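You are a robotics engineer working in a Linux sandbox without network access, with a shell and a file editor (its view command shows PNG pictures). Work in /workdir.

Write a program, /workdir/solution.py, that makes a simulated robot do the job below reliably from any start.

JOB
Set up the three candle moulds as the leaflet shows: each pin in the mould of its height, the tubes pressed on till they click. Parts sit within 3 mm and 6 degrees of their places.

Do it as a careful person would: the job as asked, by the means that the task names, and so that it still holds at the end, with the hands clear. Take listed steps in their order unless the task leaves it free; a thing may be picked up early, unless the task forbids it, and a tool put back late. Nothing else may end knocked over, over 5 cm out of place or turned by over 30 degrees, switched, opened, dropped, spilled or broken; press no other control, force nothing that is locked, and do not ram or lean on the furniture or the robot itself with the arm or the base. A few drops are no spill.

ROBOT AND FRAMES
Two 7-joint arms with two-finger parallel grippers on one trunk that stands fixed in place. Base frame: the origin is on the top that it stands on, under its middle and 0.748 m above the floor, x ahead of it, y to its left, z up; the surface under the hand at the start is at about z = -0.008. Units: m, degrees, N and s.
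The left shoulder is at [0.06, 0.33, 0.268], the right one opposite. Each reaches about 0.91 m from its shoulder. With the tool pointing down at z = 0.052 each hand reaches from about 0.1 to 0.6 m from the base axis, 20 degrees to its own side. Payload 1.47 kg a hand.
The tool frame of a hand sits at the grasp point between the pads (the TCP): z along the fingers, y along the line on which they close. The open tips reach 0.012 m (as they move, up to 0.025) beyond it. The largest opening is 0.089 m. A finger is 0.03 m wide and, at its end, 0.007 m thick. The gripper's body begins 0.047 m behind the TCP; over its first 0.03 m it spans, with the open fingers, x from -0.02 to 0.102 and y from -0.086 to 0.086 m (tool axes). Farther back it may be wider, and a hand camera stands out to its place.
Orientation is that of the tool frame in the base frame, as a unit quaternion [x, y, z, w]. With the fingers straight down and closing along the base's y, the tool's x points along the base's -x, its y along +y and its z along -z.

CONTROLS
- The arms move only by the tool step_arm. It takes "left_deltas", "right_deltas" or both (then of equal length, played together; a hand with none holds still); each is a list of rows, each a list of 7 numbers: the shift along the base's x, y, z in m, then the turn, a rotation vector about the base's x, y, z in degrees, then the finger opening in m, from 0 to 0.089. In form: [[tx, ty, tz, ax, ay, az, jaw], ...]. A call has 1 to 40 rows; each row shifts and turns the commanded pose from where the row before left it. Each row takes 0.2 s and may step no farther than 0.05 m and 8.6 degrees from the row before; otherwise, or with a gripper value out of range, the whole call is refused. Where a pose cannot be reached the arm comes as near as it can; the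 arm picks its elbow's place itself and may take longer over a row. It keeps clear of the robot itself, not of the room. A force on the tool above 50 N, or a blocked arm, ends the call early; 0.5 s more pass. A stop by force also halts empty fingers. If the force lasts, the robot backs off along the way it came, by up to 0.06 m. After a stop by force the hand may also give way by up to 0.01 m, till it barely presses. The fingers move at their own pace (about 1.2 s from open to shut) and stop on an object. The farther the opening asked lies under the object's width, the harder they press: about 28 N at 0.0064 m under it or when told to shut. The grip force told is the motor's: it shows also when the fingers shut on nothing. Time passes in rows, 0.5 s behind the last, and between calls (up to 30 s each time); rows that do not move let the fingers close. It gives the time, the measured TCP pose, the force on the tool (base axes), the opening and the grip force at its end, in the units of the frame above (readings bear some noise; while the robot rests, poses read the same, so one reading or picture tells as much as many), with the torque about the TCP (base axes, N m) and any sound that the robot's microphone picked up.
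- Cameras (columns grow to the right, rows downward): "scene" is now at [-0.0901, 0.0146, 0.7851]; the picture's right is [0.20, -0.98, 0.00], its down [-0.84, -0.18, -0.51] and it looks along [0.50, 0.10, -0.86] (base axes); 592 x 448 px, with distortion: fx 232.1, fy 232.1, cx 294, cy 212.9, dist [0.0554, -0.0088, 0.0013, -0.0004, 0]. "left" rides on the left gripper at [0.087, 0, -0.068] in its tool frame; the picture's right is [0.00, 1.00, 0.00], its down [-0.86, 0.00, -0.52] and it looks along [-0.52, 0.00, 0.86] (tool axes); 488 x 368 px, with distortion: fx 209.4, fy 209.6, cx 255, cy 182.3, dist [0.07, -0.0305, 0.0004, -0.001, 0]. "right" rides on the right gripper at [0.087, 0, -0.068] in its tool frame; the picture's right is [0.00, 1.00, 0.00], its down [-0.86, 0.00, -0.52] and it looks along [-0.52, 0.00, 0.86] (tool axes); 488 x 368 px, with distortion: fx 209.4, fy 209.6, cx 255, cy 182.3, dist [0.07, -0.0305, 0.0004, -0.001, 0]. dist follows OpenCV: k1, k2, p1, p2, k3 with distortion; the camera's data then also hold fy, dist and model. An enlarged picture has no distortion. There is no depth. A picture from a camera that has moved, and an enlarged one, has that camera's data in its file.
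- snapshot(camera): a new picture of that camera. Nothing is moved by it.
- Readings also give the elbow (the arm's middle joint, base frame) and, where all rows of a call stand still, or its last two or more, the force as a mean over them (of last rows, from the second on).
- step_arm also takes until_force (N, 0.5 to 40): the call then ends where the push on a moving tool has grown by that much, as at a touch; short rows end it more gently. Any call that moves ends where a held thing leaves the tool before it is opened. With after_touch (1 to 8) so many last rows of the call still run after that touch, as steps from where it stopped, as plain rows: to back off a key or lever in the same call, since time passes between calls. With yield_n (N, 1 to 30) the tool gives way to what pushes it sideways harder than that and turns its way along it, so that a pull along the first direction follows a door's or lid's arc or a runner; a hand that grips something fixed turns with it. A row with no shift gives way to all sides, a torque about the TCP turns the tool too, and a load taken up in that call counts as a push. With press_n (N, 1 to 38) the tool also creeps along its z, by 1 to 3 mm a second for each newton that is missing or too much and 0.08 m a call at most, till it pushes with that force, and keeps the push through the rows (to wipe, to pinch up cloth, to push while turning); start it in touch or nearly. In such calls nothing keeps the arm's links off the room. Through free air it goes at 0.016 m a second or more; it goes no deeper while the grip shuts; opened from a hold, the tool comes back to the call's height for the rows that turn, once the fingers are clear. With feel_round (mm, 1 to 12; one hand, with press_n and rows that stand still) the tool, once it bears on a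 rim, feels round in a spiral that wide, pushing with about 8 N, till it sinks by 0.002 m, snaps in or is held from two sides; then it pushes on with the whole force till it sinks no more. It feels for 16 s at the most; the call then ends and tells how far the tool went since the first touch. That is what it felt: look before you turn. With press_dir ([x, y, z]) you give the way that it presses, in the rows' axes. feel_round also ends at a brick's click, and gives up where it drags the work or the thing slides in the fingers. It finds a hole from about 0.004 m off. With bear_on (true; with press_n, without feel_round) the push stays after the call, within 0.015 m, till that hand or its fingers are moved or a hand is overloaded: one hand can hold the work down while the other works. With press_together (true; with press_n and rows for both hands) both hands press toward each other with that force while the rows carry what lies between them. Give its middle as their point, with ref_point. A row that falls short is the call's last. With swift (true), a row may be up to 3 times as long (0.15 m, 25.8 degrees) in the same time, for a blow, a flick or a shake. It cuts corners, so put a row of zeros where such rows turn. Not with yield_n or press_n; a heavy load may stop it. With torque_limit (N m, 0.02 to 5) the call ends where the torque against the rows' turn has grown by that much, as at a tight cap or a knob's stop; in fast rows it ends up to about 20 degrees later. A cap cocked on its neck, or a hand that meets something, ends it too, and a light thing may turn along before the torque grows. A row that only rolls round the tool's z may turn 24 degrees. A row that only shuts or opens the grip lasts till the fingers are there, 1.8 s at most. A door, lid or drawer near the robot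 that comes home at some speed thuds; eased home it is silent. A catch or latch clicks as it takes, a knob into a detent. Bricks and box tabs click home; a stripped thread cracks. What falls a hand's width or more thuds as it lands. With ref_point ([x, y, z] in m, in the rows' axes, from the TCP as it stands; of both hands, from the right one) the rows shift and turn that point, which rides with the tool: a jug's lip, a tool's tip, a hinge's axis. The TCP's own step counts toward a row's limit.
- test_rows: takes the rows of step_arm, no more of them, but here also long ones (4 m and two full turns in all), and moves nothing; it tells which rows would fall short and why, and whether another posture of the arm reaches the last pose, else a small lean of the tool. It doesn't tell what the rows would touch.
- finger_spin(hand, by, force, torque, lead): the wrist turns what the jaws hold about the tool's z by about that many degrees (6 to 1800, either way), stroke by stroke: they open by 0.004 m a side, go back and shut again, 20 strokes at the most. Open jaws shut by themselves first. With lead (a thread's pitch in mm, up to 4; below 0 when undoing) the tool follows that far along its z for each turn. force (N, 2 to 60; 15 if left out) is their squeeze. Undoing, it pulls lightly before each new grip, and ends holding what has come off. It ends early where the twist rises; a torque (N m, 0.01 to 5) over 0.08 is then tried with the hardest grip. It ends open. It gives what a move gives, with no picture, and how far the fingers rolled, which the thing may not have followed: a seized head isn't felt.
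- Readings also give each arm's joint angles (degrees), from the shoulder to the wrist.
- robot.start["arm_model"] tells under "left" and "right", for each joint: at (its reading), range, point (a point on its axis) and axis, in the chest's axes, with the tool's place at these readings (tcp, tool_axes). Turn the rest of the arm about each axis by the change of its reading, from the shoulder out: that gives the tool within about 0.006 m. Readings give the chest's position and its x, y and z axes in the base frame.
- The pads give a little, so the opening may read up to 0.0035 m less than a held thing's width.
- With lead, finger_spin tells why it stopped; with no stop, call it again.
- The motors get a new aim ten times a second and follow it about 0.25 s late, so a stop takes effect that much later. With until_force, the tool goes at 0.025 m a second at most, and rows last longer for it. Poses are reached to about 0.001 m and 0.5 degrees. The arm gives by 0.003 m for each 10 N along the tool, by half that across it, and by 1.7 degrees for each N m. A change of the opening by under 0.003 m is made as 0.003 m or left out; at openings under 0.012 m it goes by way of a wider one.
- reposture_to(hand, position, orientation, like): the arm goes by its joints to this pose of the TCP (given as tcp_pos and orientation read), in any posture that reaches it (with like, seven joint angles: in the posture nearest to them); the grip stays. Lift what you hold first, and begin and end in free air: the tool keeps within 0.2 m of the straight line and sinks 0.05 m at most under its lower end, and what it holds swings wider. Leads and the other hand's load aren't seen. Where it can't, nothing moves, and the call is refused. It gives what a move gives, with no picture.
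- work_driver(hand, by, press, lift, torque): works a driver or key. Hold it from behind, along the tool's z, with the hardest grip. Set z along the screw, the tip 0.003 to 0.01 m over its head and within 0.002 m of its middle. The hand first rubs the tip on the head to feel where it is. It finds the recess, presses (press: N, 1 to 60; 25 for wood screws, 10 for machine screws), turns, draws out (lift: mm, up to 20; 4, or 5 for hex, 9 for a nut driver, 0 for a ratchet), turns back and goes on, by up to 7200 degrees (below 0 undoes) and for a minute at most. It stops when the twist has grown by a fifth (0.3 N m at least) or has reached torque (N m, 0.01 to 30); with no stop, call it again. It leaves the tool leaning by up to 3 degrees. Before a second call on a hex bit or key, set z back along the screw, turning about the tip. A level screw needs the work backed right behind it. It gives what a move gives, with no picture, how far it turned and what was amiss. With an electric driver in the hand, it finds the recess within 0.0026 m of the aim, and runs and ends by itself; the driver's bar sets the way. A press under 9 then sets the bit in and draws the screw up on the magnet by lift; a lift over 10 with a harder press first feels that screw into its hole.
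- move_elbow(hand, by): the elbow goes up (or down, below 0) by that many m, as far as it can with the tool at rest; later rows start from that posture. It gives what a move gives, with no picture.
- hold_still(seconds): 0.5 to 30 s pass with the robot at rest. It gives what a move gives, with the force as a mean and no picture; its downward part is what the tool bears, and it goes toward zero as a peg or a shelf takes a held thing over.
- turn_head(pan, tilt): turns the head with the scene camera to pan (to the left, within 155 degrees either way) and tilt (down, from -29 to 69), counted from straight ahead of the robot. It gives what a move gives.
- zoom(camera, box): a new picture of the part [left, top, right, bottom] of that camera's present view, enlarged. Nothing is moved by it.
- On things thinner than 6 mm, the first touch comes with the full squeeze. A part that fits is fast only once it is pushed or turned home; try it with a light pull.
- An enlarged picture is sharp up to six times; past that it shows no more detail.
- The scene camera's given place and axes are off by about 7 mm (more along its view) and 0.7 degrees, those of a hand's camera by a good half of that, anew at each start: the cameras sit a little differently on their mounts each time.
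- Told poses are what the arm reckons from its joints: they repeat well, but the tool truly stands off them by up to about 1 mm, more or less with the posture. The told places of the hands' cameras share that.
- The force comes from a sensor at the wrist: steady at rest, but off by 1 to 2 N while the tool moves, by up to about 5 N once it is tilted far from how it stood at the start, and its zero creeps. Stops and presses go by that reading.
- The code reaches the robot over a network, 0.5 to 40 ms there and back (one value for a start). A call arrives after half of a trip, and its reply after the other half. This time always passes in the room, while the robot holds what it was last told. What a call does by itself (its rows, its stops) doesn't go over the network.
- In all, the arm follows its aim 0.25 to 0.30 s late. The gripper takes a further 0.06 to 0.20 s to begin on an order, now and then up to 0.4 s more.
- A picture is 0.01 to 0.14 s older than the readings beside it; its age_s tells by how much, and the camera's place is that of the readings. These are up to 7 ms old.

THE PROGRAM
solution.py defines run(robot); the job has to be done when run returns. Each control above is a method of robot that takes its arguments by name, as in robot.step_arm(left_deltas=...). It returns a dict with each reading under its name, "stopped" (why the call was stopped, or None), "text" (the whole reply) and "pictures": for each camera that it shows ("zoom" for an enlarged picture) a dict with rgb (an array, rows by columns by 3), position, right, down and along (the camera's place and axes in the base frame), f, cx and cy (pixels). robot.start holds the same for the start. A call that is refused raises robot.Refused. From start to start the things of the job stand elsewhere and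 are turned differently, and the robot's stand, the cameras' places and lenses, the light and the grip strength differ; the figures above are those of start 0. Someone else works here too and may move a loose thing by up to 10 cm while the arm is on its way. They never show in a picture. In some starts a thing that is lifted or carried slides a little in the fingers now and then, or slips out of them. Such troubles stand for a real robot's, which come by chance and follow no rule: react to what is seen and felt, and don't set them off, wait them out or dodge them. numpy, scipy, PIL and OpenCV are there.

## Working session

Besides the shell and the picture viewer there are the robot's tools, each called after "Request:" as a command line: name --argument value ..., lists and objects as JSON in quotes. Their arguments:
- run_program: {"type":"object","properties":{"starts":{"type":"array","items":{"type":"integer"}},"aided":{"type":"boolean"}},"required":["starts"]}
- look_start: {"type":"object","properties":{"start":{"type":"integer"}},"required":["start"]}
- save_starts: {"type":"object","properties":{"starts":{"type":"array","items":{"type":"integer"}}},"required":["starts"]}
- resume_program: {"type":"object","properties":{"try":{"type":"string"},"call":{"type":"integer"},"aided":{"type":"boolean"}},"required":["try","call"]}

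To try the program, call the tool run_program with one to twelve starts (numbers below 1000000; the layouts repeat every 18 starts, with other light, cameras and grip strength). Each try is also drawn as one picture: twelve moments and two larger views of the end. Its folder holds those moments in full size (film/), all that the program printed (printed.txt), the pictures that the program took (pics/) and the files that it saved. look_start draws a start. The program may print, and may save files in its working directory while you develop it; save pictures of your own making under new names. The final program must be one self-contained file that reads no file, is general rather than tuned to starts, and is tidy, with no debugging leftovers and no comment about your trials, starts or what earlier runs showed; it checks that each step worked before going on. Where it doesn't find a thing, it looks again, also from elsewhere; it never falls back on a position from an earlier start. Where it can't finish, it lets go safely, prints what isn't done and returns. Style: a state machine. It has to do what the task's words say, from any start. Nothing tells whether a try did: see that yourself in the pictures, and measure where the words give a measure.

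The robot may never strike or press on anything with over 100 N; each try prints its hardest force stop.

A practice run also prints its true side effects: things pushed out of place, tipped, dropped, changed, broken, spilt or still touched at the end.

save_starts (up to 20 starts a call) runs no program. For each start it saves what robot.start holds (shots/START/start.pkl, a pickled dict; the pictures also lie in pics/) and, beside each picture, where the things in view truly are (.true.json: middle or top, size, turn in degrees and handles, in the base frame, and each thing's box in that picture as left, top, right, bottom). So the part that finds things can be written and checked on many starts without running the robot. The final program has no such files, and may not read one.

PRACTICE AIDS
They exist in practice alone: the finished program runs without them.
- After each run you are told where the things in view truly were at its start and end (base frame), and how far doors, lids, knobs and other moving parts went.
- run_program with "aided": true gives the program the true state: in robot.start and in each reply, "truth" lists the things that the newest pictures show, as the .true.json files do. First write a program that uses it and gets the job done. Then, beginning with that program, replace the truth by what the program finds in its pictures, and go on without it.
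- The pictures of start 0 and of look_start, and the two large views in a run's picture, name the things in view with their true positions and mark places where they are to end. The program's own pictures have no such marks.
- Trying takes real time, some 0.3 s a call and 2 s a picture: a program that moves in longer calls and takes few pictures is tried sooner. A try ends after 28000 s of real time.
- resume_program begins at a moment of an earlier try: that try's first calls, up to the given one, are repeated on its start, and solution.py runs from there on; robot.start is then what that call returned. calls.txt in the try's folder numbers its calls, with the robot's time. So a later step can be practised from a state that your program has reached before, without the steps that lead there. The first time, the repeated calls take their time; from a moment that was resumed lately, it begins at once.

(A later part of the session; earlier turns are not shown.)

View /workdir/runs/056_start231/film.png

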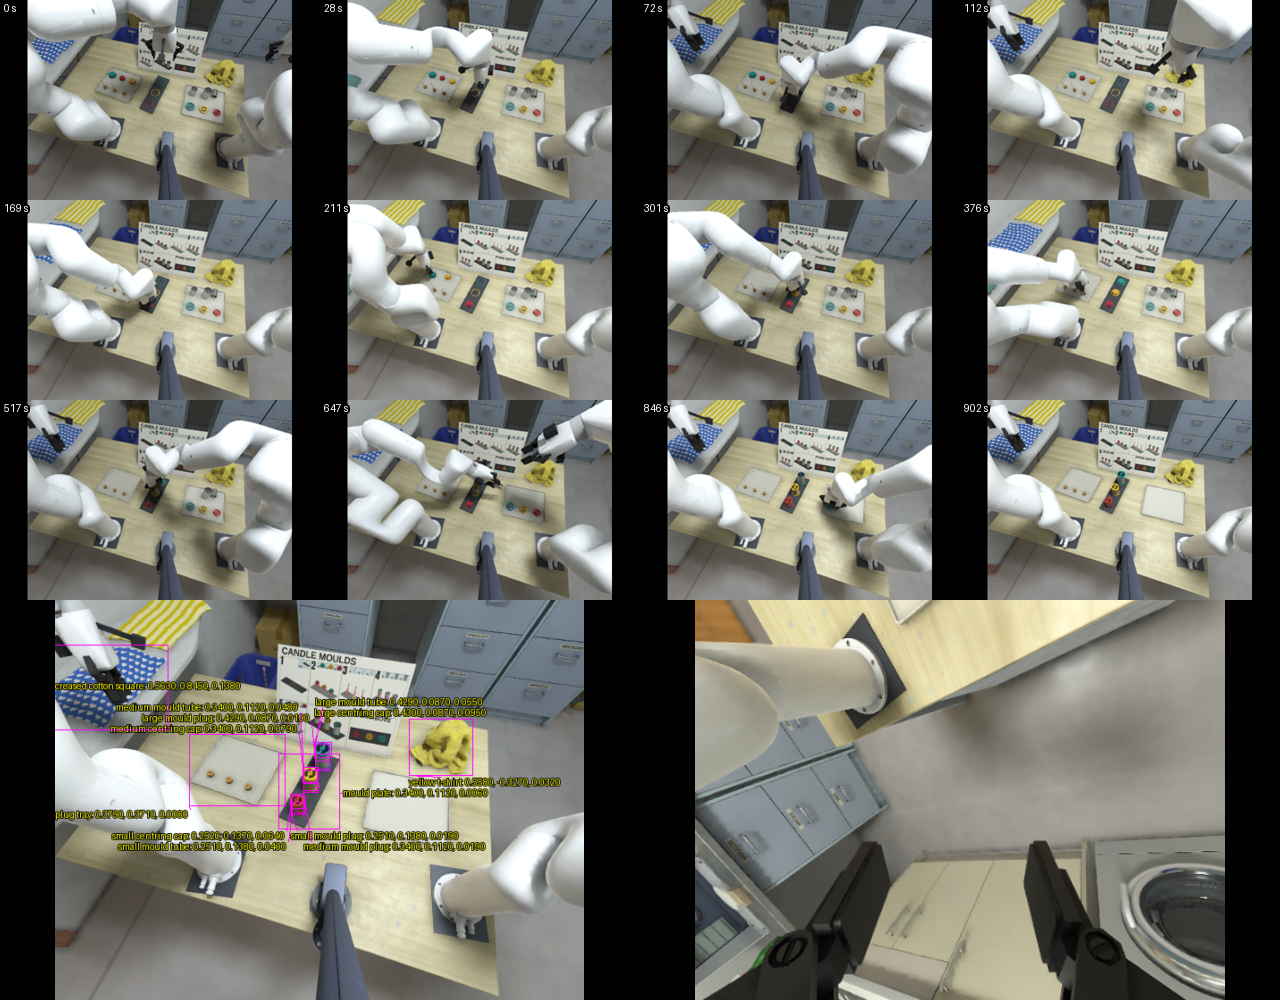

